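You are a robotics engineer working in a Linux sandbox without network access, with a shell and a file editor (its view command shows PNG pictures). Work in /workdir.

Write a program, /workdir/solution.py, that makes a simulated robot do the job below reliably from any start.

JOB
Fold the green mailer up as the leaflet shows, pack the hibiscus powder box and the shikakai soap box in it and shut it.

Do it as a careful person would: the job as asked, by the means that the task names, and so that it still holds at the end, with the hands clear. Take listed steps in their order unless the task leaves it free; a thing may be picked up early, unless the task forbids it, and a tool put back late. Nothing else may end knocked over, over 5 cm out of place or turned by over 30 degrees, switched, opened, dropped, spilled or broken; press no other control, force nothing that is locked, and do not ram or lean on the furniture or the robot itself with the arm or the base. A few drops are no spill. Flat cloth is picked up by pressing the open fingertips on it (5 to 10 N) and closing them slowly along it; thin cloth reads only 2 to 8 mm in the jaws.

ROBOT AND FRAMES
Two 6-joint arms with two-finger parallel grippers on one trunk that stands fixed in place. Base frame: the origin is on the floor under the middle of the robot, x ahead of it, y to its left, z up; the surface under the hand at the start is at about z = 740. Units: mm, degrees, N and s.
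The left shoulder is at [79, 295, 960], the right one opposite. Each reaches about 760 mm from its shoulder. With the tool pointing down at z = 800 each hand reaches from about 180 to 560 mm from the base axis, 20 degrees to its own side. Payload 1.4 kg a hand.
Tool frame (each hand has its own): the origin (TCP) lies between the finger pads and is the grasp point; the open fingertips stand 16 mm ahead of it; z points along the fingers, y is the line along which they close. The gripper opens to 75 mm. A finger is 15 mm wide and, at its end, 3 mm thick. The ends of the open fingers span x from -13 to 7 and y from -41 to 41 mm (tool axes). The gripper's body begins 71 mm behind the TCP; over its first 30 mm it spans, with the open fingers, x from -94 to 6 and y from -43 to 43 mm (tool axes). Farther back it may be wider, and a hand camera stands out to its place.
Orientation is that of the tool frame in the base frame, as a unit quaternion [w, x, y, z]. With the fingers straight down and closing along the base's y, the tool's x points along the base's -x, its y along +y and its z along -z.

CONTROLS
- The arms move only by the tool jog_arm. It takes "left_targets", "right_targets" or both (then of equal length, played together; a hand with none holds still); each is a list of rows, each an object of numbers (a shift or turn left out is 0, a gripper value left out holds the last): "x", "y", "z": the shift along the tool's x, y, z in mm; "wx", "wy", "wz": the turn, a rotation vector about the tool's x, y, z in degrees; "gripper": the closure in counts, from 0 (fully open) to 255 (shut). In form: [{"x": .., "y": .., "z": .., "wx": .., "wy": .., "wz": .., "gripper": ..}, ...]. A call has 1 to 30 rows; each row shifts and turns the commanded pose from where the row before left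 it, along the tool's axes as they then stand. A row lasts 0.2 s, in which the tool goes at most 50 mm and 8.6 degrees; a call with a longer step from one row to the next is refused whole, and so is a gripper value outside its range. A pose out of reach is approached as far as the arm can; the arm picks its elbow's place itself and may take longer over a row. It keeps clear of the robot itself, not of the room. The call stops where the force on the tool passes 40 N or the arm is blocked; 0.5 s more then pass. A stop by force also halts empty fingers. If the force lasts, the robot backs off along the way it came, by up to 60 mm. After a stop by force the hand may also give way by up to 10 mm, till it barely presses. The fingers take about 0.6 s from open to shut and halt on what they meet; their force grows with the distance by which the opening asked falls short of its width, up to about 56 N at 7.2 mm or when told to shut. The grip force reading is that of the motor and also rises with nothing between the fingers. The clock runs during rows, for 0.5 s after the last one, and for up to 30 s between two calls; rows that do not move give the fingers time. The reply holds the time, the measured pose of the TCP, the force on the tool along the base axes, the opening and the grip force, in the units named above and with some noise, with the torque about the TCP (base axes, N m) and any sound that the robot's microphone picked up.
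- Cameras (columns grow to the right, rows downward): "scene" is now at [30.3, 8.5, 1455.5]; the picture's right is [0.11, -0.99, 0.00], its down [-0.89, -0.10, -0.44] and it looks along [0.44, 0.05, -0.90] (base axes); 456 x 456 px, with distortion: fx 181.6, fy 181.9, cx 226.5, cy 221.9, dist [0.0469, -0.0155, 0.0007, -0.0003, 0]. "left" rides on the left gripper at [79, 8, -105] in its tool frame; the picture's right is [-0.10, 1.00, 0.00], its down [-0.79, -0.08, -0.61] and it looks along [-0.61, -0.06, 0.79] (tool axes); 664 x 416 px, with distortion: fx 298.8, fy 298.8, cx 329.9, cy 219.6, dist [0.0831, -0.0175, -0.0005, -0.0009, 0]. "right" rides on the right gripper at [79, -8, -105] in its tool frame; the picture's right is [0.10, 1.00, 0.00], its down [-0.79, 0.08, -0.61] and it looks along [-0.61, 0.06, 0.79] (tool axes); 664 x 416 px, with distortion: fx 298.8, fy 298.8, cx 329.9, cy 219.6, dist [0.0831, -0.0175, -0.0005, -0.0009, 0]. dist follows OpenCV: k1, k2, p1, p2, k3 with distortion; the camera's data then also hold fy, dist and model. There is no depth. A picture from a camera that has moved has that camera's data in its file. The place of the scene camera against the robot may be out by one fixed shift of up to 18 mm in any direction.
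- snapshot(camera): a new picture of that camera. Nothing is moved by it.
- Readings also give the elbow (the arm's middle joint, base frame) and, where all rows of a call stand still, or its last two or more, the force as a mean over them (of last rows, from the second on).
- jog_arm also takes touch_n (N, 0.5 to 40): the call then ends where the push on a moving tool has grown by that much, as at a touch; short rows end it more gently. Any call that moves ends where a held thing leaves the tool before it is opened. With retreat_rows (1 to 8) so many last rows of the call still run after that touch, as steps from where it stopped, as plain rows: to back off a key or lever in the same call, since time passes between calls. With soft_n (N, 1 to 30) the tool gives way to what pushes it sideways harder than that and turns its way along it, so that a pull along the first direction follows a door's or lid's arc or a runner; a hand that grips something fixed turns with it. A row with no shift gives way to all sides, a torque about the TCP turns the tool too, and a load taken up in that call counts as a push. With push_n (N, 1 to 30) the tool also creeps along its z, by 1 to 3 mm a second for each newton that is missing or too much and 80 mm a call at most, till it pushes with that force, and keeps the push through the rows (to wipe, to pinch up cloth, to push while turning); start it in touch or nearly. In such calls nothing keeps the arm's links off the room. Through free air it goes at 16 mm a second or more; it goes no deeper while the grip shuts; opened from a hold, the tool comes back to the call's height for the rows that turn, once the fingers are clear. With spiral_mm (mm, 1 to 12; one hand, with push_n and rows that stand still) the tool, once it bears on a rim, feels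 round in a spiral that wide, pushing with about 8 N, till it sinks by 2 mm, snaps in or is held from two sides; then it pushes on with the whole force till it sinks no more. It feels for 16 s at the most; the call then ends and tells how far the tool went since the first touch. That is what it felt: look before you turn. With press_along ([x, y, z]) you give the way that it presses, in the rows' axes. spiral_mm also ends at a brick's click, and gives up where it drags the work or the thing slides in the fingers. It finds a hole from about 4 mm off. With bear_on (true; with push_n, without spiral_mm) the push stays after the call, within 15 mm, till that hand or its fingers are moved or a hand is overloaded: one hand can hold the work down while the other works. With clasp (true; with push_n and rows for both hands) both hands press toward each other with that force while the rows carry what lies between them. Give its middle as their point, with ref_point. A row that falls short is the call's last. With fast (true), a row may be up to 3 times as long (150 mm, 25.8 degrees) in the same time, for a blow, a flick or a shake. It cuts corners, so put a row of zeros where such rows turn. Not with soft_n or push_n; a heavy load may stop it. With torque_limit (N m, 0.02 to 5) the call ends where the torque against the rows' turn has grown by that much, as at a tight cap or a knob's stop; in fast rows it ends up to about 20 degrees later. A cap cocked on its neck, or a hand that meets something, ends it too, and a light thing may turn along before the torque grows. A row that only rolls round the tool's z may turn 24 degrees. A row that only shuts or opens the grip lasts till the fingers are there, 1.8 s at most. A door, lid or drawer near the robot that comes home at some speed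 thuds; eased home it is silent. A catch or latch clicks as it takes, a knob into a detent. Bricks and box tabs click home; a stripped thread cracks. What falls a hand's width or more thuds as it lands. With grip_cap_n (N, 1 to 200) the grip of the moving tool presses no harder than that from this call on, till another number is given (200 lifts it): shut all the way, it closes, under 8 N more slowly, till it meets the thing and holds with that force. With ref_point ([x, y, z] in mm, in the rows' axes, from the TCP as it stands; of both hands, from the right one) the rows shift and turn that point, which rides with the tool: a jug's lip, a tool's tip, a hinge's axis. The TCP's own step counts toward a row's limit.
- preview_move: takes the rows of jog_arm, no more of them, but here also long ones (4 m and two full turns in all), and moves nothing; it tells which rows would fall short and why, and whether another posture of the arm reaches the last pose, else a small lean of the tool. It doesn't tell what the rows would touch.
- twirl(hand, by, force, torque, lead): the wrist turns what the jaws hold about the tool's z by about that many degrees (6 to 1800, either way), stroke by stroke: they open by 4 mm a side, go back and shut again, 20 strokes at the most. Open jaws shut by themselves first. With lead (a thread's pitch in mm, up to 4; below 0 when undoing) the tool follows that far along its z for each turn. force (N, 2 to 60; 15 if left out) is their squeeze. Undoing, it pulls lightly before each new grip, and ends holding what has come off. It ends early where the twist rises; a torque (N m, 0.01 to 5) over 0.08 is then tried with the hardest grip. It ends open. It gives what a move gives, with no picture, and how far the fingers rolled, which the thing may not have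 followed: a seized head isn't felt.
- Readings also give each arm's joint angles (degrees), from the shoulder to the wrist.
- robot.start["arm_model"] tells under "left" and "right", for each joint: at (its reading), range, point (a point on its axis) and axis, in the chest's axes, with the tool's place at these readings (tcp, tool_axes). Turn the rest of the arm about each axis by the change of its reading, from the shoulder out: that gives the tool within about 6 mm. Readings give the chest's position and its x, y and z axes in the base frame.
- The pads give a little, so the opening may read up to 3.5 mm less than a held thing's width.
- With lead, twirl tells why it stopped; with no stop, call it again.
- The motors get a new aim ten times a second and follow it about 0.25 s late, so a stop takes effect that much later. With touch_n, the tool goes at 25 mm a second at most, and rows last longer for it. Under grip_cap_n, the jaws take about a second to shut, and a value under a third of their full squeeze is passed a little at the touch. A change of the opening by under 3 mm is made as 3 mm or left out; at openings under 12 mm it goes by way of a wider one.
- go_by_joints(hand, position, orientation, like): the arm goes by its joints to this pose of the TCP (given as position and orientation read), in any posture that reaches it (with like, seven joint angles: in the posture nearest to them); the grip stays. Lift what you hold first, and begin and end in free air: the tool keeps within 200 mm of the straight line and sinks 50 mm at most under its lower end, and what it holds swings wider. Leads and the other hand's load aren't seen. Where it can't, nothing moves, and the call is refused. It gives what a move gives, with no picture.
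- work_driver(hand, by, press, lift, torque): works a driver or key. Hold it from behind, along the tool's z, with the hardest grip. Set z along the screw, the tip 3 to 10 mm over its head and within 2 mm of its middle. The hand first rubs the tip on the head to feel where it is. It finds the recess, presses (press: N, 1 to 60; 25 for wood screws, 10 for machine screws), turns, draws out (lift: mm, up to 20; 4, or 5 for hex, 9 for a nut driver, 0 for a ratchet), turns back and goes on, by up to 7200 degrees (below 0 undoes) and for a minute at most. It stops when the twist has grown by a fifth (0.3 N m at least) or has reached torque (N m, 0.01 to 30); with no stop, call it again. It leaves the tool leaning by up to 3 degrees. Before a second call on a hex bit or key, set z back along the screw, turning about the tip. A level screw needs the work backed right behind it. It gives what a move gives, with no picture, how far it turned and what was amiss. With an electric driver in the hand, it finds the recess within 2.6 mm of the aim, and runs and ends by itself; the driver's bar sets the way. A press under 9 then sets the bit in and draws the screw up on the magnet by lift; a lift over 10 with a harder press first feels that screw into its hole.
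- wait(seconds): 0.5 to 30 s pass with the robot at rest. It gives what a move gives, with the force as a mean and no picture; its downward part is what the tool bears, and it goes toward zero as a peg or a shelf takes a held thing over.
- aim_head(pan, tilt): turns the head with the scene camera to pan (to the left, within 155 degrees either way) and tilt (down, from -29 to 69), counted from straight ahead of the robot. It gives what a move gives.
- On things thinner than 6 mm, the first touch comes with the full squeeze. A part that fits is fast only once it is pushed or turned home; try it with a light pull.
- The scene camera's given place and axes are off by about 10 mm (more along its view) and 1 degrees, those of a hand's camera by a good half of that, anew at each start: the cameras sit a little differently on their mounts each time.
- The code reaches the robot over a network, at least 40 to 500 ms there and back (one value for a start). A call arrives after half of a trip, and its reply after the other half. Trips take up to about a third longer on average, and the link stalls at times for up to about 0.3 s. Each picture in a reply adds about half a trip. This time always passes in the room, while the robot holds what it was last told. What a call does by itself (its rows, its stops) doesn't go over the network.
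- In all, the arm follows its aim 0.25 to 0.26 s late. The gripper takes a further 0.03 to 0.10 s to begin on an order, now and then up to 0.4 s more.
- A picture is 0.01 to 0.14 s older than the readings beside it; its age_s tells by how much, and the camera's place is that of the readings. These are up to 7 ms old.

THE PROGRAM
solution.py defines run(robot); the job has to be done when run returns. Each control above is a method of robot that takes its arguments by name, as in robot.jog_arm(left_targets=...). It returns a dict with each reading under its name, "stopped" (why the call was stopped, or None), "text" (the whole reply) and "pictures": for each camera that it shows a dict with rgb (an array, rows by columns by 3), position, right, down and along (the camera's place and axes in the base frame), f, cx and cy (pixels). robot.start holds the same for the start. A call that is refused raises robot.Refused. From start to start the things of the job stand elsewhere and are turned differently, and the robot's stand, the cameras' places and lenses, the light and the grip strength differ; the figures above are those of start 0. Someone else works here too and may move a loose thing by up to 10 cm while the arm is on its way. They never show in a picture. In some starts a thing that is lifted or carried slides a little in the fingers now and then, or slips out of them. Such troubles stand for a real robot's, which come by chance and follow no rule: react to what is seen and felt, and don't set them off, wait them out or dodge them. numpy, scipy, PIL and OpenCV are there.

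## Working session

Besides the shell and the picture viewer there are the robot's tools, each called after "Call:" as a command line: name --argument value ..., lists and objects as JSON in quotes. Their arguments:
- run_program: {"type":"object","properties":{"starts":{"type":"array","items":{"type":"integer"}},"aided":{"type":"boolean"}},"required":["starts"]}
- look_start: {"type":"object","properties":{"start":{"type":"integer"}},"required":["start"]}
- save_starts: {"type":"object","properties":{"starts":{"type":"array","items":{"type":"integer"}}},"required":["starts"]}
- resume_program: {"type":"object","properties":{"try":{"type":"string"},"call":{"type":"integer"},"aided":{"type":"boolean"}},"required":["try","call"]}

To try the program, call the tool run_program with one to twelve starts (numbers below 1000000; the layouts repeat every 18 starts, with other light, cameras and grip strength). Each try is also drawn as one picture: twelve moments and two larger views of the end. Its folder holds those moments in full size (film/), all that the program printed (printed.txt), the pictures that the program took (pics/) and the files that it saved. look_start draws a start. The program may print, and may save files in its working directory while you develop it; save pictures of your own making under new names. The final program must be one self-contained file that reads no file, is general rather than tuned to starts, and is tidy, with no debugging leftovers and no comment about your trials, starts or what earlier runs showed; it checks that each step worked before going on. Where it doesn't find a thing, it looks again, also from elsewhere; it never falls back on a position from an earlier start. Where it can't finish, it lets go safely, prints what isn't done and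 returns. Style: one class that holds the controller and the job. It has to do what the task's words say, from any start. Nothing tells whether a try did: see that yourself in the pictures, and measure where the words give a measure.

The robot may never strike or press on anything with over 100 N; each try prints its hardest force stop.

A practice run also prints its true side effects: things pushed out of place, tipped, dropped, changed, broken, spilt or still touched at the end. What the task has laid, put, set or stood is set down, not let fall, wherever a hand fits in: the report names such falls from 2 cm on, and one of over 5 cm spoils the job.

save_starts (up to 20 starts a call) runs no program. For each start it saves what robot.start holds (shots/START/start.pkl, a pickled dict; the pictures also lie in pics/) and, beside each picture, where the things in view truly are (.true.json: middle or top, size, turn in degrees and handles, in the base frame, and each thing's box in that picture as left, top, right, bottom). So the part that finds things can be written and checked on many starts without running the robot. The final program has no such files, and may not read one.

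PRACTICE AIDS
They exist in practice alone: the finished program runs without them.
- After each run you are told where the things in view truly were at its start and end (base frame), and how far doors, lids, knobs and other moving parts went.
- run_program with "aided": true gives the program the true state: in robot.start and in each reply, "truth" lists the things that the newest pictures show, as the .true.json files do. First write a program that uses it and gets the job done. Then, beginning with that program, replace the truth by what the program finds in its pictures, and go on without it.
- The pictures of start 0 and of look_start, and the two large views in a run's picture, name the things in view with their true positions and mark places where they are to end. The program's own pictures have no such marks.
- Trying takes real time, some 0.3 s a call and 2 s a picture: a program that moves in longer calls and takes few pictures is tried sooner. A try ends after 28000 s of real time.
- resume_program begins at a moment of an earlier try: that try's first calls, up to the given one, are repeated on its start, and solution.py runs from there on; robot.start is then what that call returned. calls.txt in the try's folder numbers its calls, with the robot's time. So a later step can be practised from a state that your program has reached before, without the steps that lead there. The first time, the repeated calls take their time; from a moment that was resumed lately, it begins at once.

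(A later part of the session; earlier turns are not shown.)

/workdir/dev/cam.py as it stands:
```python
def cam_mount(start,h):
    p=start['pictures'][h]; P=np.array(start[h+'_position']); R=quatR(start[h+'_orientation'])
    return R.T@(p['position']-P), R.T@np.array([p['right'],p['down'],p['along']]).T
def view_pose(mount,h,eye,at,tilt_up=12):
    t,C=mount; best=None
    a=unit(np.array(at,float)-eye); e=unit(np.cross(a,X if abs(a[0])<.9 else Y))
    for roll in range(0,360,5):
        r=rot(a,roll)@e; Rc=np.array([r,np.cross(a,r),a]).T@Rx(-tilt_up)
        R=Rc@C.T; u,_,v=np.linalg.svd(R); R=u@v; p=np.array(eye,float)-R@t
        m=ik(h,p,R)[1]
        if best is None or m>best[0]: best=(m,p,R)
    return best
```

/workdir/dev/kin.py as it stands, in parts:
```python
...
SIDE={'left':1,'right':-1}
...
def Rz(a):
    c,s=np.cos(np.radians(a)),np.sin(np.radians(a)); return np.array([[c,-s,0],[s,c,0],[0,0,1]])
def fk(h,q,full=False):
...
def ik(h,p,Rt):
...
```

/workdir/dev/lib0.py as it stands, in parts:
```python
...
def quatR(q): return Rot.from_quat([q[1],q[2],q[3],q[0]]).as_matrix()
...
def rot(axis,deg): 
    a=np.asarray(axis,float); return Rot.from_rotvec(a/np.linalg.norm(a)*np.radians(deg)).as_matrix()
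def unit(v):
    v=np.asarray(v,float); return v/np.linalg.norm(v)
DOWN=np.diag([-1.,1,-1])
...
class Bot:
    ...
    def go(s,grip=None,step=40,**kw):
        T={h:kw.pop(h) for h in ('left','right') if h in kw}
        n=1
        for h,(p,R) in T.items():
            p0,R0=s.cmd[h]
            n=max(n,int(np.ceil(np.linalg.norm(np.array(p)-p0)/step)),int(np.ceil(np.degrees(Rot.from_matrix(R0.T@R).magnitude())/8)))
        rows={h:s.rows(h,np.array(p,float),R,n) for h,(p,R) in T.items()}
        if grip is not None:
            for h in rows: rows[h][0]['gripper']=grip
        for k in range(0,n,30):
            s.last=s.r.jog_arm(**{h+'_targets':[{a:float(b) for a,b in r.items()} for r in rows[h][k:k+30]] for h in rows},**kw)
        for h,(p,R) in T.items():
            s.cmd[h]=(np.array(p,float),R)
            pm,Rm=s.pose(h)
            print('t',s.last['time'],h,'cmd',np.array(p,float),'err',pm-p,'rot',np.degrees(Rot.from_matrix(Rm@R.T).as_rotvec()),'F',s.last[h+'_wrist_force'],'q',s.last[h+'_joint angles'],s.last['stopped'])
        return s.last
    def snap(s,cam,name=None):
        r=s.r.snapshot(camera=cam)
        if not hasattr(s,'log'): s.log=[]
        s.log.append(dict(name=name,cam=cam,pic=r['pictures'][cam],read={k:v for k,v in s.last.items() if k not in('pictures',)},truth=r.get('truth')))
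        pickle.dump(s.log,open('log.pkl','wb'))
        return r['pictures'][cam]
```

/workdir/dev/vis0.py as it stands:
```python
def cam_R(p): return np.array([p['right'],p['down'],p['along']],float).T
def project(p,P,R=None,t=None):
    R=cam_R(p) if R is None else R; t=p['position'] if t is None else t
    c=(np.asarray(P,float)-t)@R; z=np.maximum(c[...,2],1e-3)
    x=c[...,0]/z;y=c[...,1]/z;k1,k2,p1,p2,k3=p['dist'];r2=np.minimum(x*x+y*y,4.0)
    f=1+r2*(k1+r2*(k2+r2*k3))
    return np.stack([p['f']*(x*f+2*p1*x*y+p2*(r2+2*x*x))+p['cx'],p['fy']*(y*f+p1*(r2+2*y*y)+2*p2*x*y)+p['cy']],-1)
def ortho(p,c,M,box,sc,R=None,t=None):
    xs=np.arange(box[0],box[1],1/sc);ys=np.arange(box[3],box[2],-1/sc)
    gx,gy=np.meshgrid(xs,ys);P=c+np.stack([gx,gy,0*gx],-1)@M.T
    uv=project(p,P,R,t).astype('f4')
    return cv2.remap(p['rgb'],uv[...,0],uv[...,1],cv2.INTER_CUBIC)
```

View /workdir/pics/a.png

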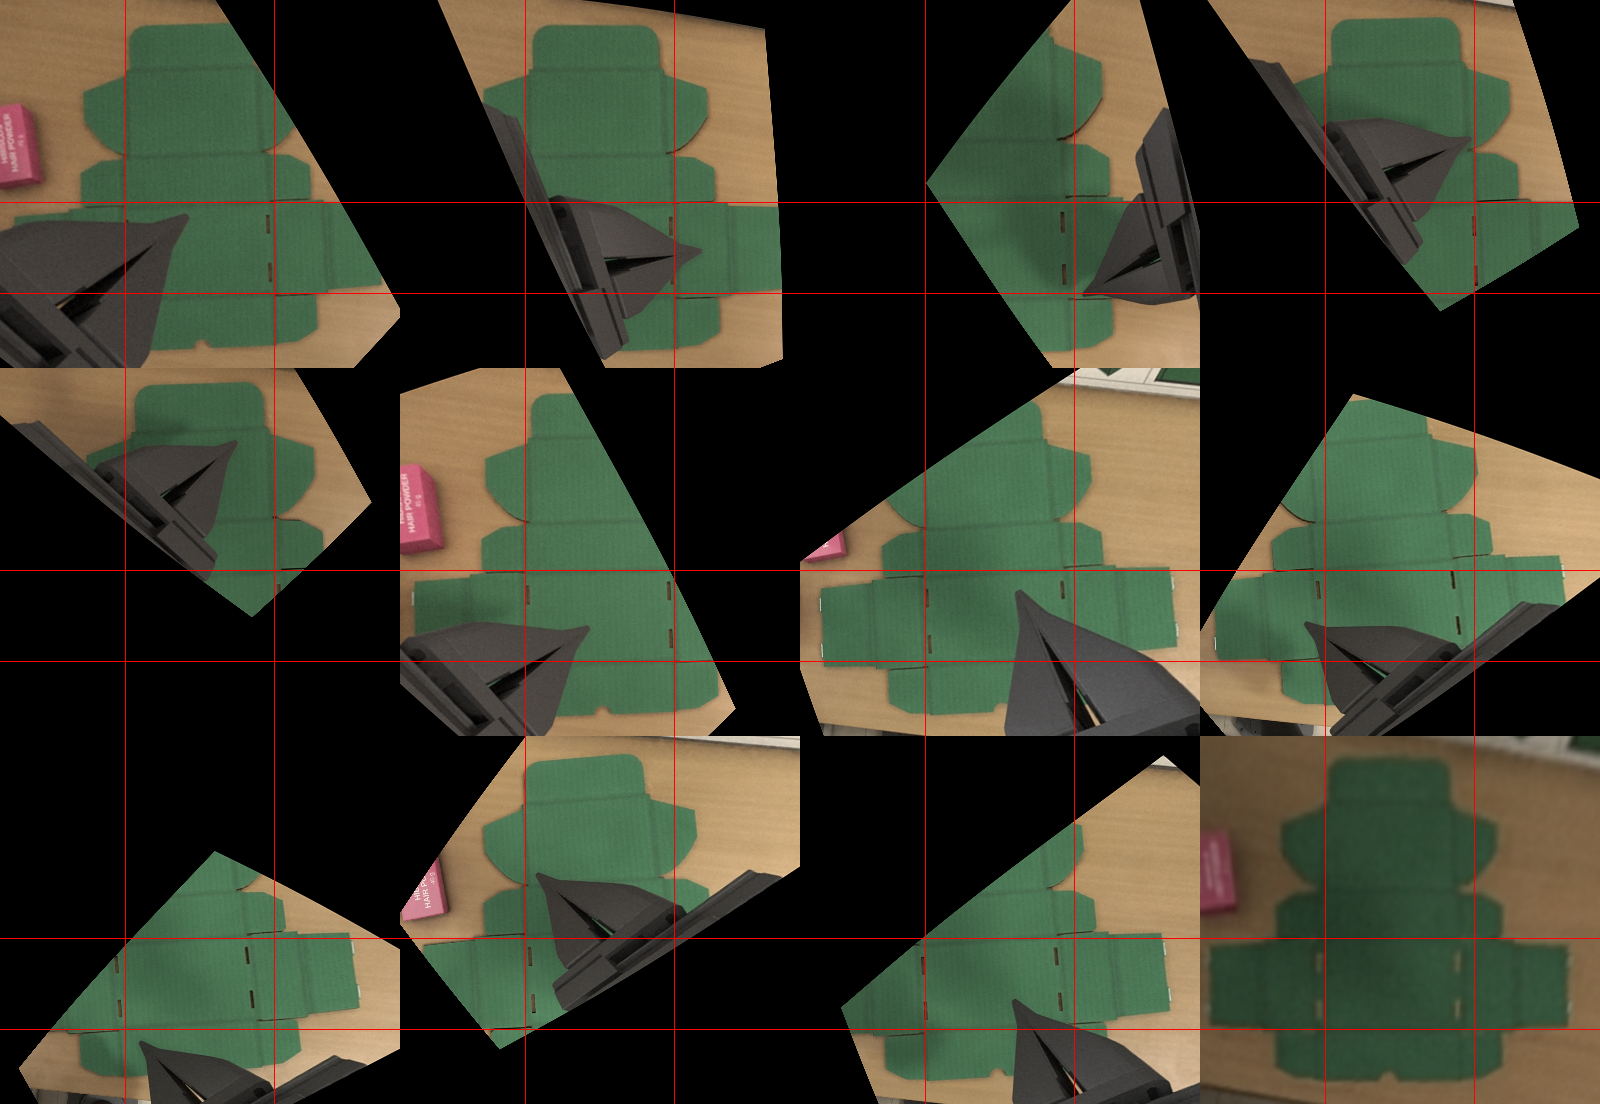

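```bash
cd /workdir; cat > /tmp/t.py <<'E'
for f in ('lib0','kin','vis0'): exec(open(f'/workdir/dev/{f}.py').read())
from scipy.optimize import least_squares
from scipy.ndimage import map_coordinates,gaussian_filter
L=pickle.load(open('/workdir/runs/004_start13/log.pkl','rb'))
c=np.array([409,-35,742.7]);M=Rz(-80.2)
# segments (half), outward normal to the right of direction; kind 0 outline, 1 crease
out=[((15,-119.5),(85,-119.5)),((140,-100),(140,-64)),((225.3,-12),(225.3,12)),((140,64),(140,100)),((55,285.3),(0,285.3))]
cre=[((5,-56.5),(85,-56.5)),((5,56.5),(85,56.5)),((5,119.6),(78,119.6)),((5,229.3),(75,229.3)),((89.9,-110),(89.9,-62)),((89.9,62),(89.9,110)),((82,130),(82,220)),((93.3,-14),(93.3,14)),((159.6,-50),(159.6,50))]
def samp(segs):
    P=[];N=[]
    for a,b in segs:
        a,b=np.array(a,float),np.array(b,float);n=int(np.linalg.norm(b-a)/4)+1;d=unit(b-a)
        for s in (1,-1):
            for t in np.linspace(0,1,n): P.append(np.r_[(a+t*(b-a))*[s,1],0]);N.append([s*d[1],-d[0],0])
    return np.array(P),np.array(N)
Po,No=samp(out);Pc,Nc=samp(cre)
poses=[]
for l in L[:11]:
    p=l['pic'];im=p['rgb'].astype('f4');g=gaussian_filter((im[...,1]-im[...,0])/(im.sum(-1)+20),.7);lum=gaussian_filter(np.log(im.sum(-1)),.7)
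    R=M.T@cam_R(p);t=M.T@(p['position']-c);u,_,v=np.linalg.svd(R);R=u@v
    for it,w in enumerate([18,12,8,5,4,3,3]):
        obs=[]
        s=np.arange(-w-4,w+4.01,.25)
        uv=project(p,Po[:,None]+No[:,None]*s[None,:,None],R,t);pr=map_coordinates(g,[uv[...,1],uv[...,0]],order=1,cval=np.nan)
        for i in range(len(Po)):
            q=pr[i]
            if np.isnan(q).any(): continue
            k=np.argmax((q[:-8]-q[8:])[12:-12])+16
            if q[k-14]>0.09 and q[k+14]<-0.05: obs.append((Po[i],No[i],uv[i,k]))
        if it>=2:
            uv=project(p,Pc[:,None]+Nc[:,None]*s[None,:,None],R,t);pr=map_coordinates(lum,[uv[...,1],uv[...,0]],order=1,cval=np.nan);gg=map_coordinates(g,[uv[...,1],uv[...,0]],order=1,cval=-1)
            for i in range(len(Pc)):
                if gg[i].min()<0.08 or abs(Pc[i,0])>150: continue
                q=gaussian_filter(pr[i],4);k=np.argmax((q[:-32]+q[32:]-2*q[16:-16]))+16
                obs.append((Pc[i],Nc[i],uv[i,k]))
        P,N,U=[np.array(x) for x in zip(*obs)];T=np.cross(N,Z)
        def res(x):
            R2=Rot.from_rotvec(x[:3]/300).as_matrix()@R;a=project(p,P,R2,t+x[3:]);d=project(p,P+T,R2,t+x[3:])-a;d/=np.linalg.norm(d,axis=1)[:,None]
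            return np.r_[(U-a)[:,0]*d[:,1]-(U-a)[:,1]*d[:,0],x*.05]
        r=least_squares(res,np.zeros(6),loss='cauchy',f_scale=max(.7,w/4));R=Rot.from_rotvec(r.x[:3]/300).as_matrix()@R;t=t+r.x[3:]
    print(len(P),np.median(abs(r.fun)),c+M@t-p['position'],np.degrees(Rot.from_matrix(M@R@cam_R(p).T).as_rotvec()))
    poses.append((R,t))
pickle.dump(poses,open('/tmp/poses.pkl','wb'))
acc=0;W=0
for l,(R,t) in zip(L,poses):
    o=ortho(l['pic'],np.zeros(3),np.eye(3),(-240,240,-130,295),4,R,t).astype('f4')
    ok=(o.max(-1)-o.min(-1)>18)|(o.min(-1)>150)
    ok=cv2.erode(cv2.morphologyEx(ok.astype('u1'),cv2.MORPH_CLOSE,np.ones((35,35))),np.ones((25,25))).astype('f4')
    gx,gy=np.meshgrid(np.arange(-240,240,.25),np.arange(295,-130,-.25))
    w=ok*(t[2]**2/((gx-t[0])**2+(gy-t[1])**2+t[2]**2)**1.5*100)**5
    acc=acc+o*w[...,None];W=W+w
acc=acc+acc[:,::-1];W=W+W[:,::-1]
o=(acc/(W[...,None]+1e-12)).astype('u1');np.save('/tmp/ortho.npy',o)
o=np.clip(o[:,960:]*1.3,0,255).astype('u1').copy()
for x in range(0,240,10):
    for y in range(-130,295,10): cv2.circle(o,(x*4,(295-y)*4),1,(255,0,0) if x%50 or y%50 else (0,0,255),-1 if x%50 or y%50 else 3)
Image.fromarray(o).save('/workdir/pics/a.png')
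E
python3 /tmp/t.py
```

```text
324 0.5355028018640776 [-5.   2.7 -4.6] [-0.3 -1.2 -2.5]
219 0.48836027562606477 [-3.8 10.6 -3.8] [-1.  -1.3 -2.2]
173 1.325624415188134 [  4.9 -10.4 -14.1] [ 3.6 -0.5 -2.3]
145 0.5925464589801366 [-3.4  5.9 -6.5] [-0.5 -0.6 -2.5]
142 0.7545358570722654 [-3.   4.6 -8. ] [-0.2  0.1 -2. ]
238 0.5264226371203835 [-5.9  4.8 -4.7] [-0.5 -1.5 -2.2]
274 0.4868311257203457 [ -8.4 -14.8   9.8] [ 2.1 -2.3 -3.2]
155 1.082797722194528 [ 24.1  -0.6 -11. ] [-3.2  2.8 -5.9]
205 0.7518465998475945 [ -6.6 -11.5   6.1] [ 0.9 -2.3 -3.6]
164 0.5839774266494929 [ -3.8 -11.3  10.5] [ 2.  -0.9 -3.4]
192 0.6973419315383269 [ -8.2 -10.4   7.3] [ 0.9 -2.3 -3.6]/tmp/t.py:19: RuntimeWarning: divide by zero encountered in log
  p=l['pic'];im=p['rgb'].astype('f4');g=gaussian_filter((im[...,1]-im[...,0])/(im.sum(-1)+20),.7);lum=gaussian_filter(np.log(im.sum(-1)),.7)
```

View /workdir/pics/a.png

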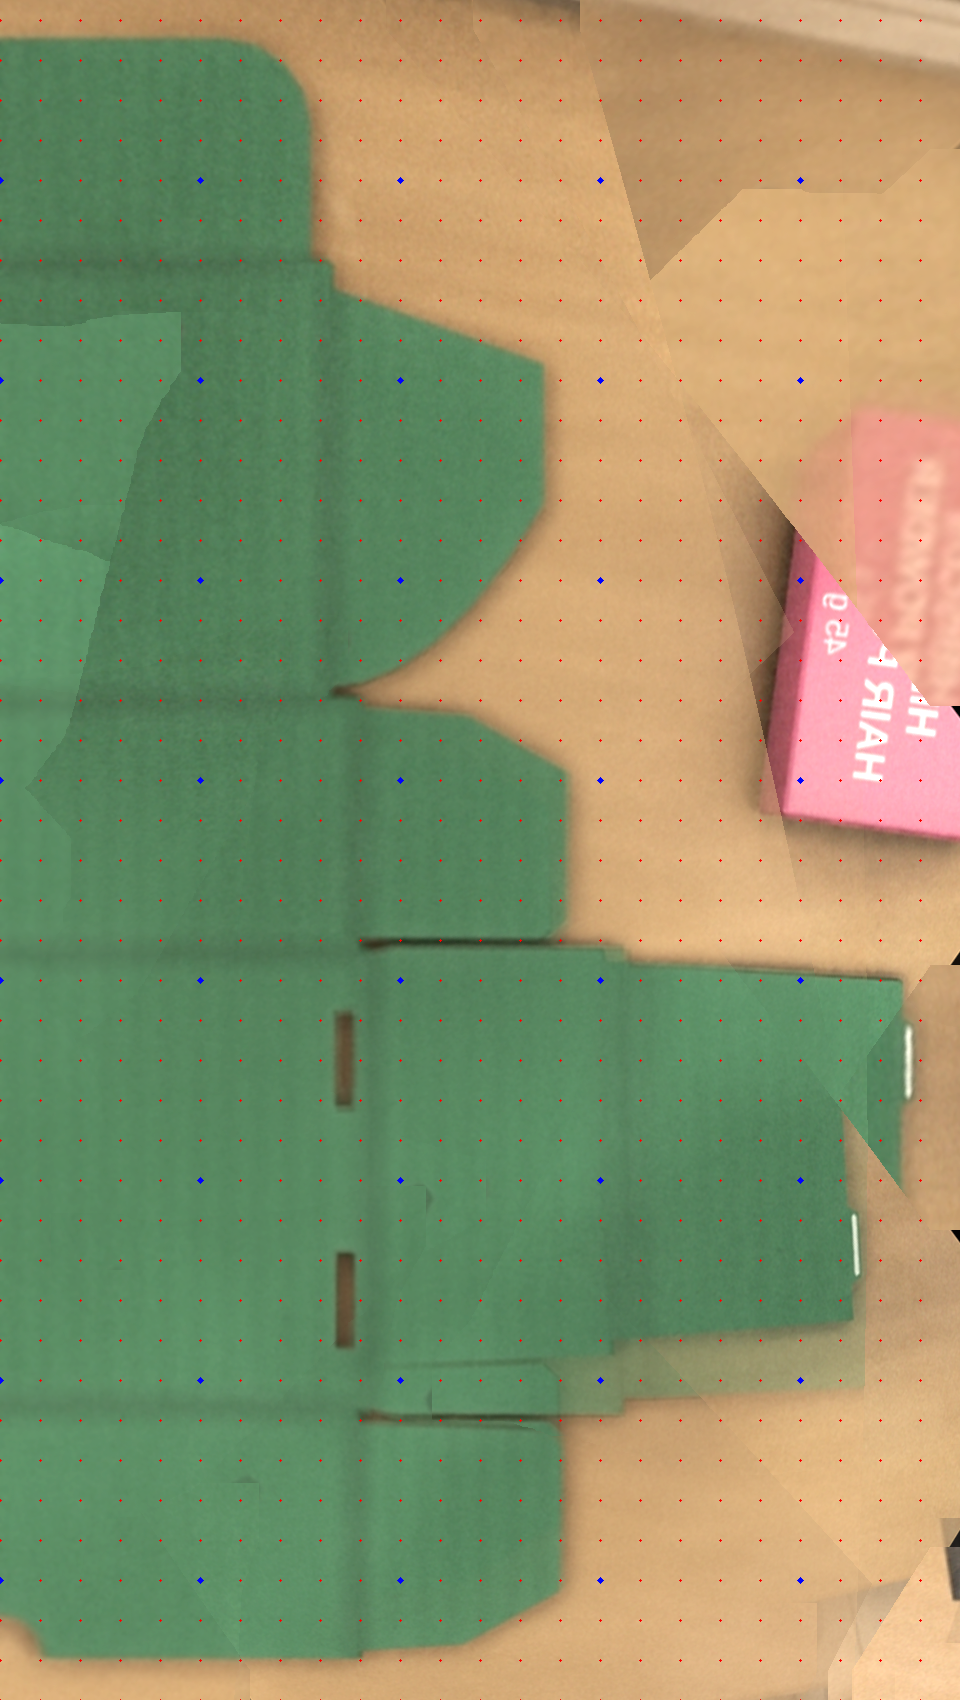

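```bash
cd /workdir; cat > dev/model.py <<'E'
TABLE=740.0
THICK=2.7
def _mirror(poly): return [(-x,y) for x,y in poly[::-1]]
def _whole(half): return half+_mirror(half)
_EAR=[(89.9,60),(138,60.5),(141.5,64),(141.5,102.5),(117,116),(89.9,118.3)]
_WING=[(82,122),(90,124),(101,128.5),(112.5,137),(125,151),(136,168),(136,204),(82,222.7)]
# name: (parent, point on the hinge, hinge axis, outline in the flat blank)
PANELS={'base':(None,(0,0),(1,0),_whole([(93.3,-56.5),(93.3,56.5)])),
 'front':('base',(0,-56.5),(-1,0),_whole([(4,-109.6),(8,-112.5),(10.5,-119.5),(89.9,-119.5),(89.9,-56.5)])),
 'back':('base',(0,56.5),(1,0),_whole([(89.9,56.5),(89.9,119.6)])),
 'lid':('back',(0,119.6),(1,0),_whole([(82,119.6),(82,229.3)])),
 'tuck':('lid',(0,229.3),(1,0),_whole([(78,229.3),(78,265),(76.5,273),(72,279.5),(65.5,283.8),(58,285.3)]))}
for _n,_s in (('R',1),('L',-1)):
    _m=(lambda p:p) if _s>0 else _mirror
    PANELS['outer'+_n]=('base',(93.3*_s,0),(0,-_s),_m([(93.3,-58),(156.2,-58),(156.2,58),(93.3,58)]))
    PANELS['top'+_n]=('outer'+_n,(156.2*_s,0),(0,-_s),_m([(156.2,-54.3),(163.1,-54.3),(163.1,54.3),(156.2,54.3)]))
    PANELS['inner'+_n]=('top'+_n,(163.1*_s,0),(0,-_s),_m([(163.1,-54.3),(225.3,-50),(225.3,50),(163.1,54.3)]))
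    PANELS['bear'+_n]=('back',(89.9*_s,88),(0,-_s),_m(_EAR))
    PANELS['fear'+_n]=('front',(89.9*_s,-88),(0,-_s),_m([(x,-y) for x,y in _EAR[::-1]]))
    PANELS['wing'+_n]=('lid',(82*_s,172),(0,-_s),_m(_WING))
SLOTS=[[(s*83.7,t*18.3),(s*88.7,t*18.3),(s*88.7,t*42),(s*83.7,t*42)] for s in (1,-1) for t in (1,-1)]
def frames(ang):
    """Pose (R,t) of each panel: flat blank coordinates (z from the card's middle) to the mailer frame (z from the table)."""
    F={}
    for n,(par,pt,ax,_) in PANELS.items():
        if par is None: F[n]=(np.eye(3),np.array([0,0,THICK/2])); continue
        R=rot([*ax,0],ang.get(n,0.)); p=np.array([*pt,0.]); Rp,tp=F[par]
        F[n]=(Rp@R,Rp@(p-R@p)+tp)
    return F
def outline_samples(step=4.):
    P=[];N=[]
    polys=[np.array(v[3],'f4') for v in PANELS.values()]
    for poly in polys:
        for a,b in zip(poly,np.roll(poly,-1,0)):
            L=np.linalg.norm(b-a); d=(b-a)/L; n=np.array([d[1],-d[0]]); k=int(L/step)
            for t in (np.arange(k)+.5)/max(k,1):
                p=a+t*(b-a)
                if all(cv2.pointPolygonTest(o,tuple(map(float,p+n*e)),False)<0 for o in polys for e in (1,4,7)): P.append([*p,0]);N.append([*n,0])
    return np.array(P),np.array(N)
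E
cat >> dev/vis0.py <<'E'
from scipy.optimize import least_squares
from scipy.ndimage import map_coordinates,gaussian_filter
def greenness(p):
    im=cv2.GaussianBlur(p['rgb'].astype('f4'),(0,0),.7); return (im[...,1]-im[...,0])/(im.sum(-1)+20)
def orth(R):
    u,_,v=np.linalg.svd(R); return u@v
PO,NO=outline_samples()
def edge_obs(p,g,R,t,w):
    """outline of the flat blank: camera pose (R,t) in the mailer frame; returns points, tangents, pixels"""
    P=PO.copy(); P[:,2]=np.where(((t-P)*NO).sum(1)>0,0,THICK); T=np.cross(NO,Z)
    a=project(p,P,R,t); d=project(p,P+T,R,t)-a; d/=np.linalg.norm(d,axis=1)[:,None]+1e-9
    n=np.stack([d[:,1],-d[:,0]],1); n*=np.sign(((project(p,P+NO,R,t)-a)*n).sum(1))[:,None]
    s=np.arange(-w-4,w+4.01,.5); uv=a[:,None]+n[:,None]*s[None,:,None]
    q=map_coordinates(g,[uv[...,1],uv[...,0]],order=1,cval=np.nan)
    ok=~np.isnan(q).any(1)&((P-t)@R[:,2]>30); q=np.nan_to_num(q)
    k=np.argmax((q[:,:-6]-q[:,6:])[:,5:-5],1)+8; i=np.arange(len(P))
    hi,lo=q[i,k-7],q[i,k+7]; ok&=(hi>.08)&(lo<-.045)
    mid=(hi+lo)/2; win=q[i[:,None],k[:,None]+np.arange(-5,6)]
    off=s[k]+.5*(np.clip((win-lo[:,None])/(hi-lo+1e-6)[:,None],0,1).sum(1)-5.5)
    return P[ok],n[ok],(a+n*off[:,None])[ok]
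def fit_flat(p,R,t,ws=(30,20,12,6,4,3)):
    g=greenness(p); R0,t0=R,t; x=np.zeros(6)
    for w in ws:
        P,n,U=edge_obs(p,g,R,t,w)
        def res(x): return np.r_[((project(p,P,Rot.from_rotvec(x[:3]/200).as_matrix()@R0,t0+x[3:])-U)*n).sum(1),x*.03*(1+w/3)]
        r=least_squares(res,x,loss='cauchy',f_scale=max(.6,w/4)); x=r.x
        R,t=Rot.from_rotvec(x[:3]/200).as_matrix()@R0,t0+x[3:]
    return R,t,(P,n,U,r.fun[:-6])
E
cat > /tmp/t.py <<'E'
for f in ('lib0','kin','model','vis0'): exec(open(f'/workdir/dev/{f}.py').read())
L=pickle.load(open('/workdir/runs/004_start13/log.pkl','rb'))
c=np.array([409,-35,740]);M=Rz(-80.2)
E={};poses=[]
for l in L:
    p=l['pic'];R,t,(P,n,U,e)=fit_flat(p,orth(M.T@cam_R(p)),M.T@(p['position']-c))
    print(len(P),round(np.median(abs(e)),2),c+M@t-p['position'],np.degrees(Rot.from_matrix(M@R@cam_R(p).T).as_rotvec()))
    poses.append((R,t))
    if l['cam']!='scene':
      for a,b in zip(P,e): E.setdefault((round(abs(a[0])),round(a[1])),[]).append(-b*np.linalg.norm(a-t)/299)
acc=0;W=0
for l,(R,t) in zip(L[:11],poses):
    o=ortho(l['pic'],np.array([0,0,THICK]),np.eye(3),(-240,240,-130,295),3,R,t).astype('f4')
    ok=(o.max(-1)-o.min(-1)>18)|(o.min(-1)>150)
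    ok=cv2.erode(cv2.morphologyEx(ok.astype('u1'),cv2.MORPH_CLOSE,np.ones((25,25))),np.ones((25,25))).astype('f4')
    gx,gy=np.meshgrid(np.arange(-240,240,1/3),np.arange(295,-130,-1/3))
    w=ok*(t[2]**2/((gx-t[0])**2+(gy-t[1])**2+t[2]**2)**1.5*100)**5
    acc=acc+o*w[...,None];W=W+w
acc=acc+acc[:,::-1];W=W+W[:,::-1]
o=(acc/(W[...,None]+1e-12)).astype('u1')
o=np.clip(o[:,720:]*1.3,0,255).astype('u1').copy()
for v in list(PANELS.values())+[(0,0,0,s) for s in SLOTS]:
    cv2.polylines(o,[((np.array(v[3])*[3,-3]+[0,885])*16).astype(int)],True,(255,0,0),1,cv2.LINE_AA,4)
for i,((x,y),v) in enumerate(sorted(E.items())):
    if i%3==0: cv2.putText(o,'%.1f'%np.median(v),(x*3+5,(295-y)*3),0,.35,(0,0,160))
Image.fromarray(o).save('/workdir/pics/a.png')
E
python3 /tmp/t.py
```

```text
240 0.27 [-4.8  4.2 -3.8] [-0.6 -1.2 -2.3]
206 0.31 [-3.   9.3 -3.4] [-1.  -1.2 -2.1]
96 0.41 [12.2  4.3 -6.4] [-1.8  1.8 -1.8]
144 0.32 [-4.1  4.1 -5.2] [-0.5 -0.6 -2. ]
131 0.38 [-5.8  2.5 -8. ] [ 0.2 -0.5 -2. ]
173 0.28 [-6.1  4.2 -5. ] [-0.4 -1.5 -2.1]
264 0.31 [ -6.6 -13.2  10.5] [ 1.7 -2.  -3.3]
200 0.34 [ -5.2 -11.3   8.6] [ 1.2 -1.6 -4.1]
153 0.44 [ -6.6 -10.4   5.9] [ 0.6 -2.2 -3.9]
194 0.35 [-5.4 -9.7  8.2] [ 1.6 -1.5 -3.6]
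172 0.35 [ -8.2 -11.4   7.3] [ 1.  -2.3 -3.7]
354 0.22 [ -8.7 -10.2   6. ] [-0.3 -0.5  0. ]
```

View /workdir/pics/a.png

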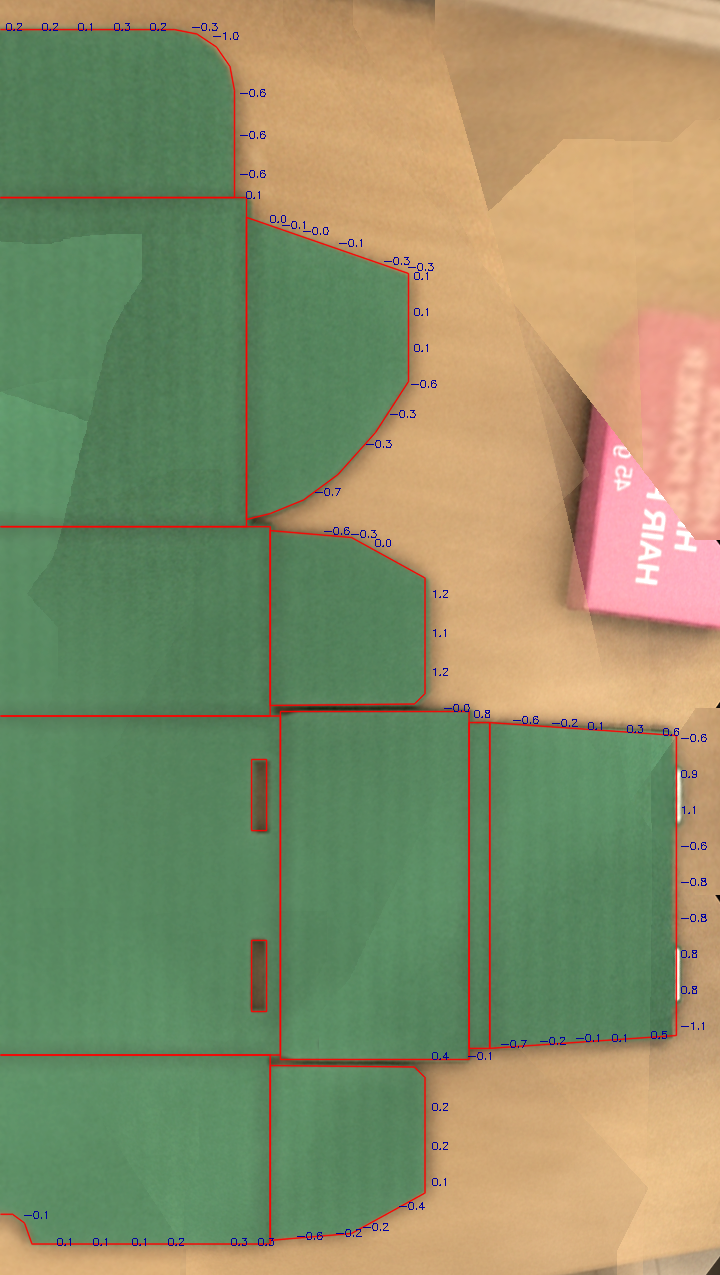

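```bash
cd /workdir; sed -i 's/(138,60.5),(141.5,64),(141.5,102.5),(117,116),(89.9,118.3)/(138.5,60.5),(142.3,64),(142.3,102),(117,115.8),(89.9,117.8)/; s/(78,229.3),(78,265),(76.5,273),(72,279.5),(65.5,283.8)/(77.5,229.3),(77.5,265),(76,273),(71.5,279.2),(65.3,283.5)/; s/(163.1,-54.3),(225.3,-50),(225.3,50),(163.1,54.3)/(163.1,-53.5),(225.3,-50.6),(225.3,50.6),(163.1,53.5)/; s/(156.2,-54.3),(163.1,-54.3),(163.1,54.3),(156.2,54.3)/(156.2,-53.5),(163.1,-53.5),(163.1,53.5),(156.2,53.5)/' dev/model.py
cat > /tmp/t.py <<'E'
for f in ('lib0','kin','model','vis0','cam'): exec(open(f'/workdir/dev/{f}.py').read())
rows=[]
for s in (0,1,2,5,6,7):
    d=pickle.load(open(f'/workdir/shots/{s}/start.pkl','rb'));row=[]
    for h in SIDE:
        p=d['pictures'][h];P=np.array(d[h+'_position']);R=quatR(d[h+'_orientation'])
        t,C=cam_mount(d,h)
        if s<3: print(s,h,np.round(t,2),np.round(C*1000).ravel(),p['cx'],p['cy'],p['dist'])
        im=cv2.resize(np.clip((p['rgb']/255.)**.6*255,0,255).astype('u1'),None,fx=3,fy=3,interpolation=cv2.INTER_CUBIC)
        for sg in (1,-1):
            pts=np.array([[6,37.5*sg,-50],[6,37.5*sg,16],[6,40*sg,16],[-6,40*sg,16],[-6,37.5*sg,16],[6,37.5*sg,16]])
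            cv2.polylines(im,[((project(p,P+pts@R.T)*3+1)*16).astype(int)],False,(255,0,0),1,cv2.LINE_AA,4)
        row.append(im[150*3:230*3,205*3:455*3])
    rows.append(np.hstack(row))
Image.fromarray(np.vstack(rows)).save('/workdir/pics/a.png')
E
python3 /tmp/t.py
```

```text
0 left [  79.     7.7 -104.3] [ -98. -786. -610.  995.  -78.  -60.   -0. -613.  790.] 329.9 219.6 [ 0.1 -0.  -0.  -0.   0. ]
0 right [  78.8   -6.  -105.3] [  96. -786. -610.  995.   76.   58.    1. -613.  790.] 329.9 219.6 [ 0.1 -0.  -0.  -0.   0. ]
1 left [  79.1    7.7 -104.5] [ -96. -787. -610.  995.  -76.  -59.    1. -613.  790.] 329.9 219.6 [ 0.1 -0.  -0.  -0.   0. ]
1 right [  78.4   -7.1 -105. ] [  99. -786. -611.  995.   78.   60.    1. -614.  789.] 329.9 219.6 [ 0.1 -0.  -0.  -0.   0. ]
2 left [  79.5    7.9 -104.3] [ -98. -787. -609.  995.  -78.  -59.   -1. -612.  791.] 329.9 219.6 [ 0.1 -0.  -0.  -0.   0. ]
2 right [  80.3   -8.5 -105.3] [  95. -788. -609.  995.   76.   58.    0. -611.  791.] 329.9 219.6 [ 0.1 -0.  -0.  -0.   0. ]
```

View /workdir/pics/a.png

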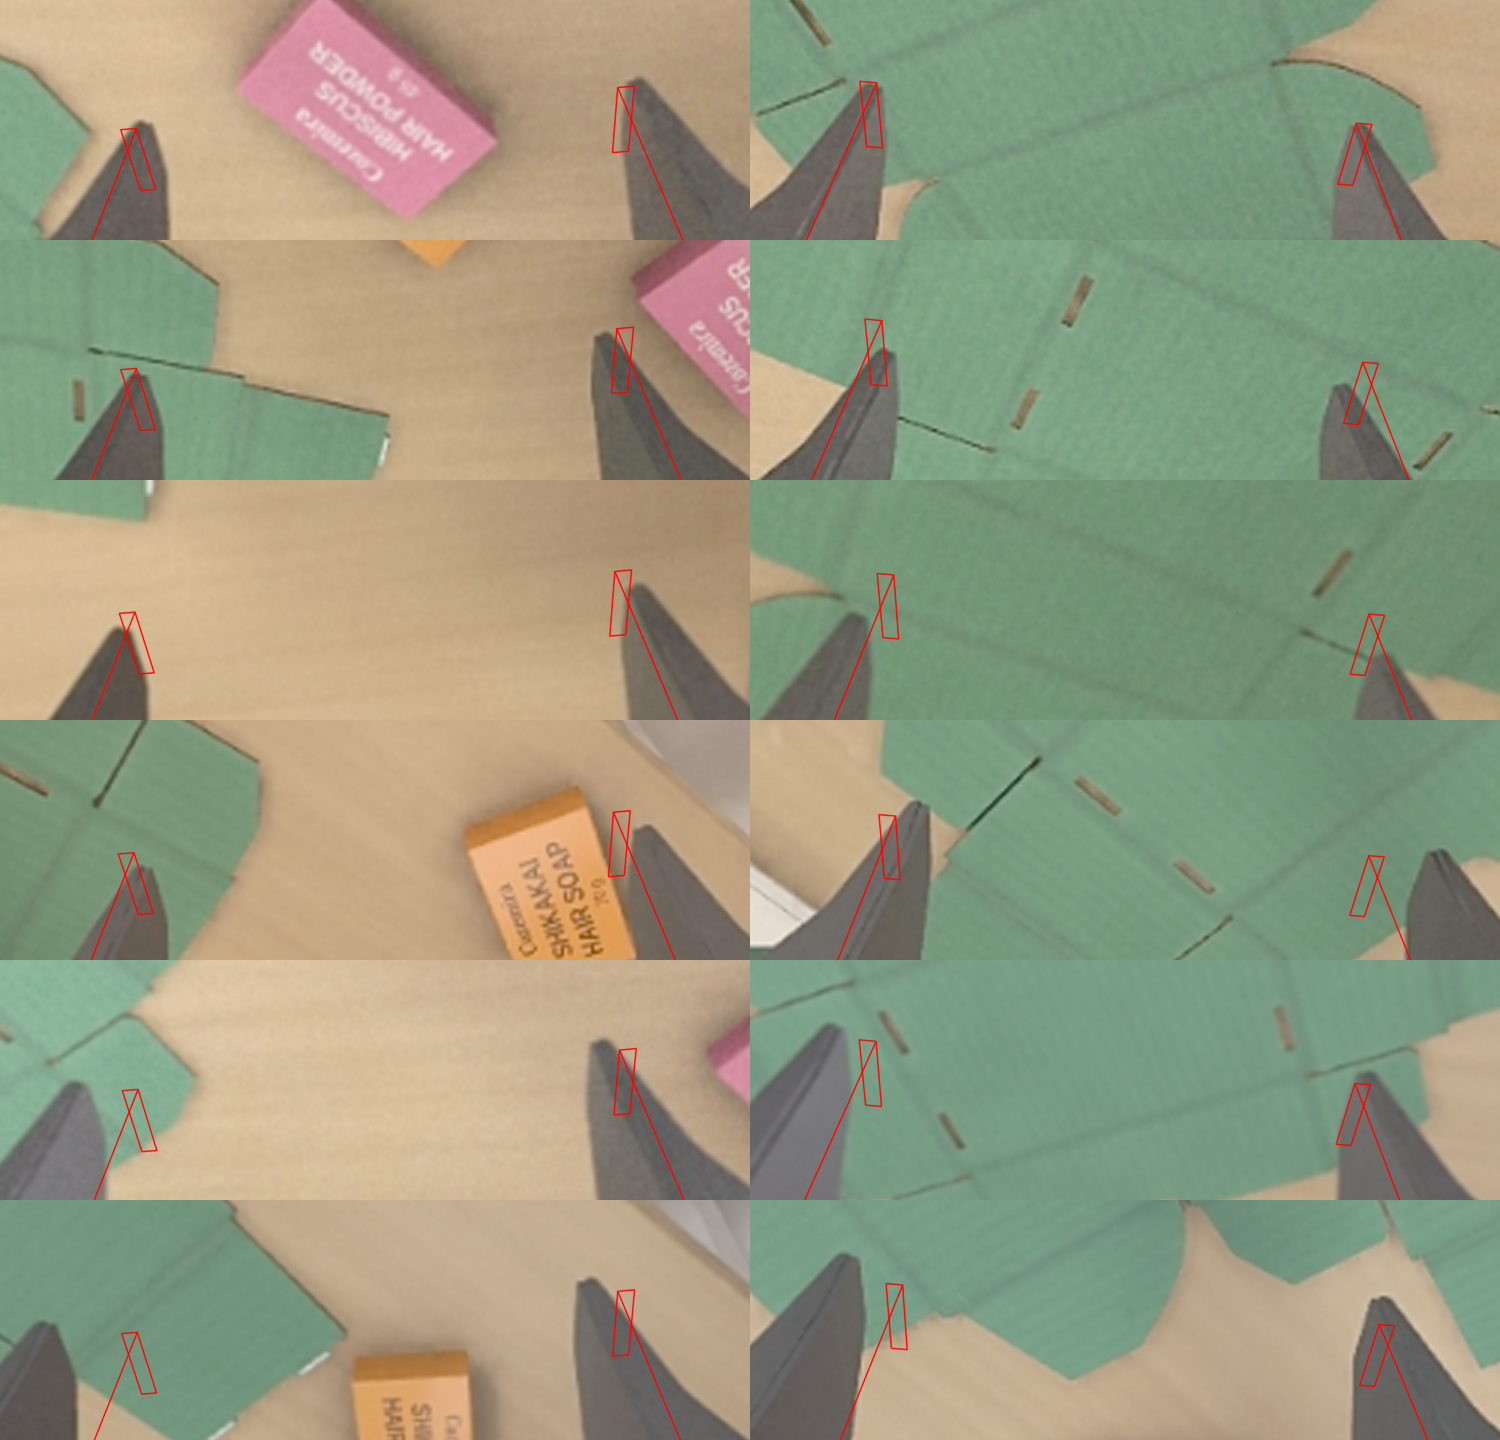

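```bash
cd /workdir; sed -i "s/            print('t',s.last\['time'\],h,'cmd'/            if getattr(s,'verbose',0): print('t',s.last['time'],h,'cmd'/" dev/lib0.py
cat > dev/e4.py <<'E'
import time
def run(robot):
    b=Bot(robot); t0=time.time()
    m=robot.start['truth'][0]; c=np.array(m['centre']); M=Rz(m['yaw'])
    rng=np.random.default_rng(1)
    home={'left':([300,330,1000],DOWN),'right':([300,-330,1000],DOWN)}
    b.go(**home)
    for h in SIDE:
        mt=cam_mount(robot.start,h); poses=[]
        while len(poses)<16:
            R=Rot.from_rotvec(np.radians([rng.uniform(-45,45),rng.uniform(-40,10),0])).as_matrix()@Rz(rng.uniform(-120,120))@DOWN
            p=c+[rng.uniform(-120,150),rng.uniform(-200,200),rng.uniform(50,150)]
            if ik(h,p,R)[1]<10: continue
            pic=dict(robot.start['pictures'][h]); Rc=R@mt[1]; tc=p+R@mt[0]
            if tc[2]<860: continue
            P=c+PO@M.T; uv=project(pic,P,Rc,tc); vis=(uv[:,0]>0)&(uv[:,0]<664)&(uv[:,1]>0)&(uv[:,1]<300)&((P-tc)@Rc[:,2]>50)
            if vis.mean()>.6: poses.append((ik(h,p,R)[0][5],p,R))
        poses.sort(key=lambda x:x[0])
        for k,(_,p,R) in enumerate(poses):
            q0=ik(h,*b.cmd[h])[0];q1=ik(h,p,R)[0]
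            for f in (.33,.66,1): b.go(grip=0 if k<3 else 255,**{h:fk(h,q0+f*(q1-q0))})
            b.snap(h,'blank')
        q0=ik(h,*b.cmd[h])[0];q1=ik(h,*home[h])[0]
        for f in (.33,.66,1): b.go(**{h:fk(h,q0+f*(q1-q0))})
    b.snap('scene')
    print(time.time()-t0)
E
cat dev/lib0.py dev/kin.py dev/cam.py dev/model.py dev/vis0.py dev/e4.py > solution.py
```

```text
(no output)
```

Call:
run_program --starts '[13,9]' --aided true

```text
start 13: the program ran to its end; ended at 134 s after 136 calls; force stops 0; side effects: none; picture: runs/005_start13/film.png
truly, at the start (base frame, mm): green mailer middle [409.0, -35.0, 741.0], turned -80.0 degrees; hibiscus powder box middle [502.0, 205.0, 749.0], turned 17.0 degrees; green mailer inside top [413.0, -35.0, 743.0], turned -80.0 degrees; shikakai soap box middle [372.0, 252.0, 749.0], turned -177.0 degrees; green mailer left inner wall middle [376.0, 156.0, 741.0], turned to 0.0 degrees (shut 90.0, open 0.0); green mailer left wall top middle [382.0, 122.0, 741.0], turned to 0.0 degrees (shut 90.0, open 0.0); green mailer left outer wall middle [388.0, 88.0, 741.0], turned to -0.0 degrees (shut 90.0, open 0.0); green mailer left front ear middle [304.0, 63.0, 741.0], turned to -0.0 degrees (shut 90.0, open 0.0); folded uniform shorts middle [378.0, -617.0, 763.0], turned -90.0 degrees; green mailer left back ear middle [475.0, 93.0, 741.0], turned to 0.0 degrees (shut 90.0, open 0.0); folded uniform shorts middle [366.0, -627.0, 747.0], turned -91.0 degrees; green mailer right inner wall middle [442.0, -227.0, 741.0], turned to 0.0 degrees (shut 90.0, open 0.0); green mailer left lid wing middle [563.0, 98.0, 741.0], turned to 0.0 degrees (shut 90.0, open 0.0); green mailer front wall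 middle [323.0, -50.0, 741.0], turned to 0.0 degrees (shut 90.0, open 0.0); green mailer right front ear middle [343.0, -163.0, 741.0], turned to -0.0 degrees (shut 90.0, open 0.0); green mailer right wall top middle [436.0, -193.0, 741.0], turned to 0.0 degrees (shut 90.0, open 0.0)
truly, at the end (base frame, mm): green mailer middle [409.0, -35.0, 741.0], turned -80.0 degrees; hibiscus powder box middle [502.0, 205.0, 749.0], turned 17.0 degrees; green mailer inside top [413.0, -35.0, 743.0], turned -80.0 degrees; shikakai soap box middle [372.0, 252.0, 749.0], turned -177.0 degrees; green mailer right front ear middle [343.0, -163.0, 741.0], turned to -0.0 degrees (shut 90.0, open 0.0); green mailer right inner wall middle [442.0, -227.0, 741.0], turned to 0.0 degrees (shut 90.0, open 0.0); green mailer left inner wall middle [376.0, 156.0, 741.0], turned to 0.0 degrees (shut 90.0, open 0.0); green mailer right wall top middle [436.0, -193.0, 741.0], turned to 0.0 degrees (shut 90.0, open 0.0); green mailer right outer wall middle [431.0, -159.0, 741.0], turned to -0.0 degrees (shut 90.0, open 0.0); green mailer left wall top middle [382.0, 122.0, 741.0], turned to 0.0 degrees (shut 90.0, open 0.0); green mailer left outer wall middle [388.0, 88.0, 741.0], turned to -0.0 degrees (shut 90.0, open 0.0); folded uniform shorts middle [378.0, -617.0, 763.0], turned -90.0 degrees; green mailer left front ear middle [304.0, 63.0, 741.0], turned to -0.0 degrees (shut 90.0, open 0.0); green mailer front wall middle [323.0, -50.0, 741.0], turned to 0.0 degrees (shut 90.0, open 0.0); folded uniform shorts middle [366.0, -627.0, 747.0], turned -91.0 degrees; green mailer right back ear middle [514.0, -134.0, 741.0], turned to 0.0 degrees (shut 90.0, open 0.0)
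truly, parts that move: green mailer left inner wall turns from 90 (shut) to 0 (open) degrees: 0 at the start, 0 to 0 on the way, 0 at the end; green mailer left wall top turns from 90 (shut) to 0 (open) degrees: 0 at the start, 0 to 0 on the way, 0 at the end; green mailer left outer wall turns from 90 (shut) to 0 (open) degrees: -0 at the start, -0 to -0 on the way, -0 at the end; green mailer left front ear turns from 90 (shut) to 0 (open) degrees: -0 at the start, -0 to -0 on the way, -0 at the end; green mailer left back ear turns from 90 (shut) to 0 (open) degrees: 0 at the start, 0 to 0 on the way, 0 at the end; green mailer right inner wall turns from 90 (shut) to 0 (open) degrees: 0 at the start, 0 to 0 on the way, 0 at the end; green mailer left lid wing turns from 90 (shut) to 0 (open) degrees: 0 at the start, 0 to 0 on the way, 0 at the end; green mailer front wall turns from 90 (shut) to 0 (open) degrees: 0 at the start, 0 to 0 on the way, 0 at the end
75.77951240539551

start 9: the program ran to its end; ended at 119 s after 136 calls; force stops 0; side effects: none; picture: runs/005_start9/film.png
truly, at the start (base frame, mm): green mailer middle [365.0, -117.0, 741.0], turned -73.0 degrees; hibiscus powder box middle [602.0, 274.0, 749.0], turned -70.0 degrees; green mailer inside top [369.0, -116.0, 743.0], turned -73.0 degrees; shikakai soap box middle [567.0, 148.0, 749.0], turned 17.0 degrees; green mailer left inner wall middle [307.0, 69.0, 741.0], turned to 0.0 degrees (shut 90.0, open 0.0); green mailer left wall top middle [318.0, 36.0, 741.0], turned to 0.0 degrees (shut 90.0, open 0.0); green mailer front wall middle [281.0, -143.0, 741.0], turned to 0.0 degrees (shut 90.0, open 0.0); green mailer left outer wall middle [328.0, 3.0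, 741.0], turned to -0.0 degrees (shut 90.0, open 0.0); green mailer right front ear middle [316.0, -252.0, 741.0], turned to -0.0 degrees (shut 90.0, open 0.0); green mailer left back ear middle [414.0, 19.0, 741.0], turned to 0.0 degrees (shut 90.0, open 0.0); green mailer right outer wall middle [402.0, -236.0, 741.0], turned to -0.0 degrees (shut 90.0, open 0.0); green mailer left front ear middle [248.0, -33.0, 741.0], turned to -0.0 degrees (shut 90.0, open 0.0); green mailer right wall top middle [412.0, -270.0, 741.0], turned to 0.0 degrees (shut 90.0, open 0.0); green mailer back wall middle [449.0, -91.0, 741.0], turned to -0.0 degrees (shut 90.0, open 0.0); green mailer left lid wing middle [501.0, 35.0, 741.0], turned to 0.0 degrees (shut 90.0, open 0.0); green mailer right back ear middle [482.0, -201.0, 741.0], turned to 0.0 degrees (shut 90.0, open 0.0)
truly, at the end (base frame, mm): green mailer middle [365.0, -117.0, 741.0], turned -73.0 degrees; hibiscus powder box middle [602.0, 274.0, 749.0], turned -70.0 degrees; green mailer inside top [369.0, -116.0, 743.0], turned -73.0 degrees; shikakai soap box middle [567.0, 148.0, 749.0], turned 17.0 degrees; green mailer right front ear middle [316.0, -252.0, 741.0], turned to -0.0 degrees (shut 90.0, open 0.0); green mailer right inner wall middle [422.0, -302.0, 741.0], turned to 0.0 degrees (shut 90.0, open 0.0); green mailer right wall top middle [412.0, -270.0, 741.0], turned to 0.0 degrees (shut 90.0, open 0.0); green mailer right outer wall middle [402.0, -236.0, 741.0], turned to -0.0 degrees (shut 90.0, open 0.0); green mailer front wall middle [281.0, -143.0, 741.0], turned to 0.0 degrees (shut 90.0, open 0.0); green mailer right back ear middle [482.0, -201.0, 741.0], turned to 0.0 degrees (shut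 90.0, open 0.0); green mailer left inner wall middle [307.0, 69.0, 741.0], turned to 0.0 degrees (shut 90.0, open 0.0); folded uniform shorts middle [378.0, -617.0, 763.0], turned -90.0 degrees; green mailer back wall middle [449.0, -91.0, 741.0], turned to -0.0 degrees (shut 90.0, open 0.0); green mailer left wall top middle [318.0, 36.0, 741.0], turned to 0.0 degrees (shut 90.0, open 0.0); folded uniform shorts middle [366.0, -626.0, 747.0], turned -91.0 degrees; green mailer left front ear middle [248.0, -33.0, 741.0], turned to -0.0 degrees (shut 90.0, open 0.0)
truly, parts that move: green mailer left inner wall turns from 90 (shut) to 0 (open) degrees: 0 at the start, 0 to 0 on the way, 0 at the end; green mailer left wall top turns from 90 (shut) to 0 (open) degrees: 0 at the start, 0 to 0 on the way, 0 at the end; green mailer front wall turns from 90 (shut) to 0 (open) degrees: 0 at the start, 0 to 0 on the way, 0 at the end; green mailer left outer wall turns from 90 (shut) to 0 (open) degrees: -0 at the start, -0 to -0 on the way, -0 at the end; green mailer right front ear turns from 90 (shut) to 0 (open) degrees: -0 at the start, -0 to -0 on the way, -0 at the end; green mailer left back ear turns from 90 (shut) to 0 (open) degrees: 0 at the start, 0 to 0 on the way, 0 at the end; green mailer right outer wall turns from 90 (shut) to 0 (open) degrees: -0 at the start, -0 to -0 on the way, -0 at the end; green mailer left front ear turns from 90 (shut) to 0 (open) degrees: -0 at the start, -0 to -0 on the way, -0 at the end
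73.61383652687073
```

```bash
ls /workdir/runs
```

```text
002_start17
003_start13
004_start13
005_start13
005_start9
```

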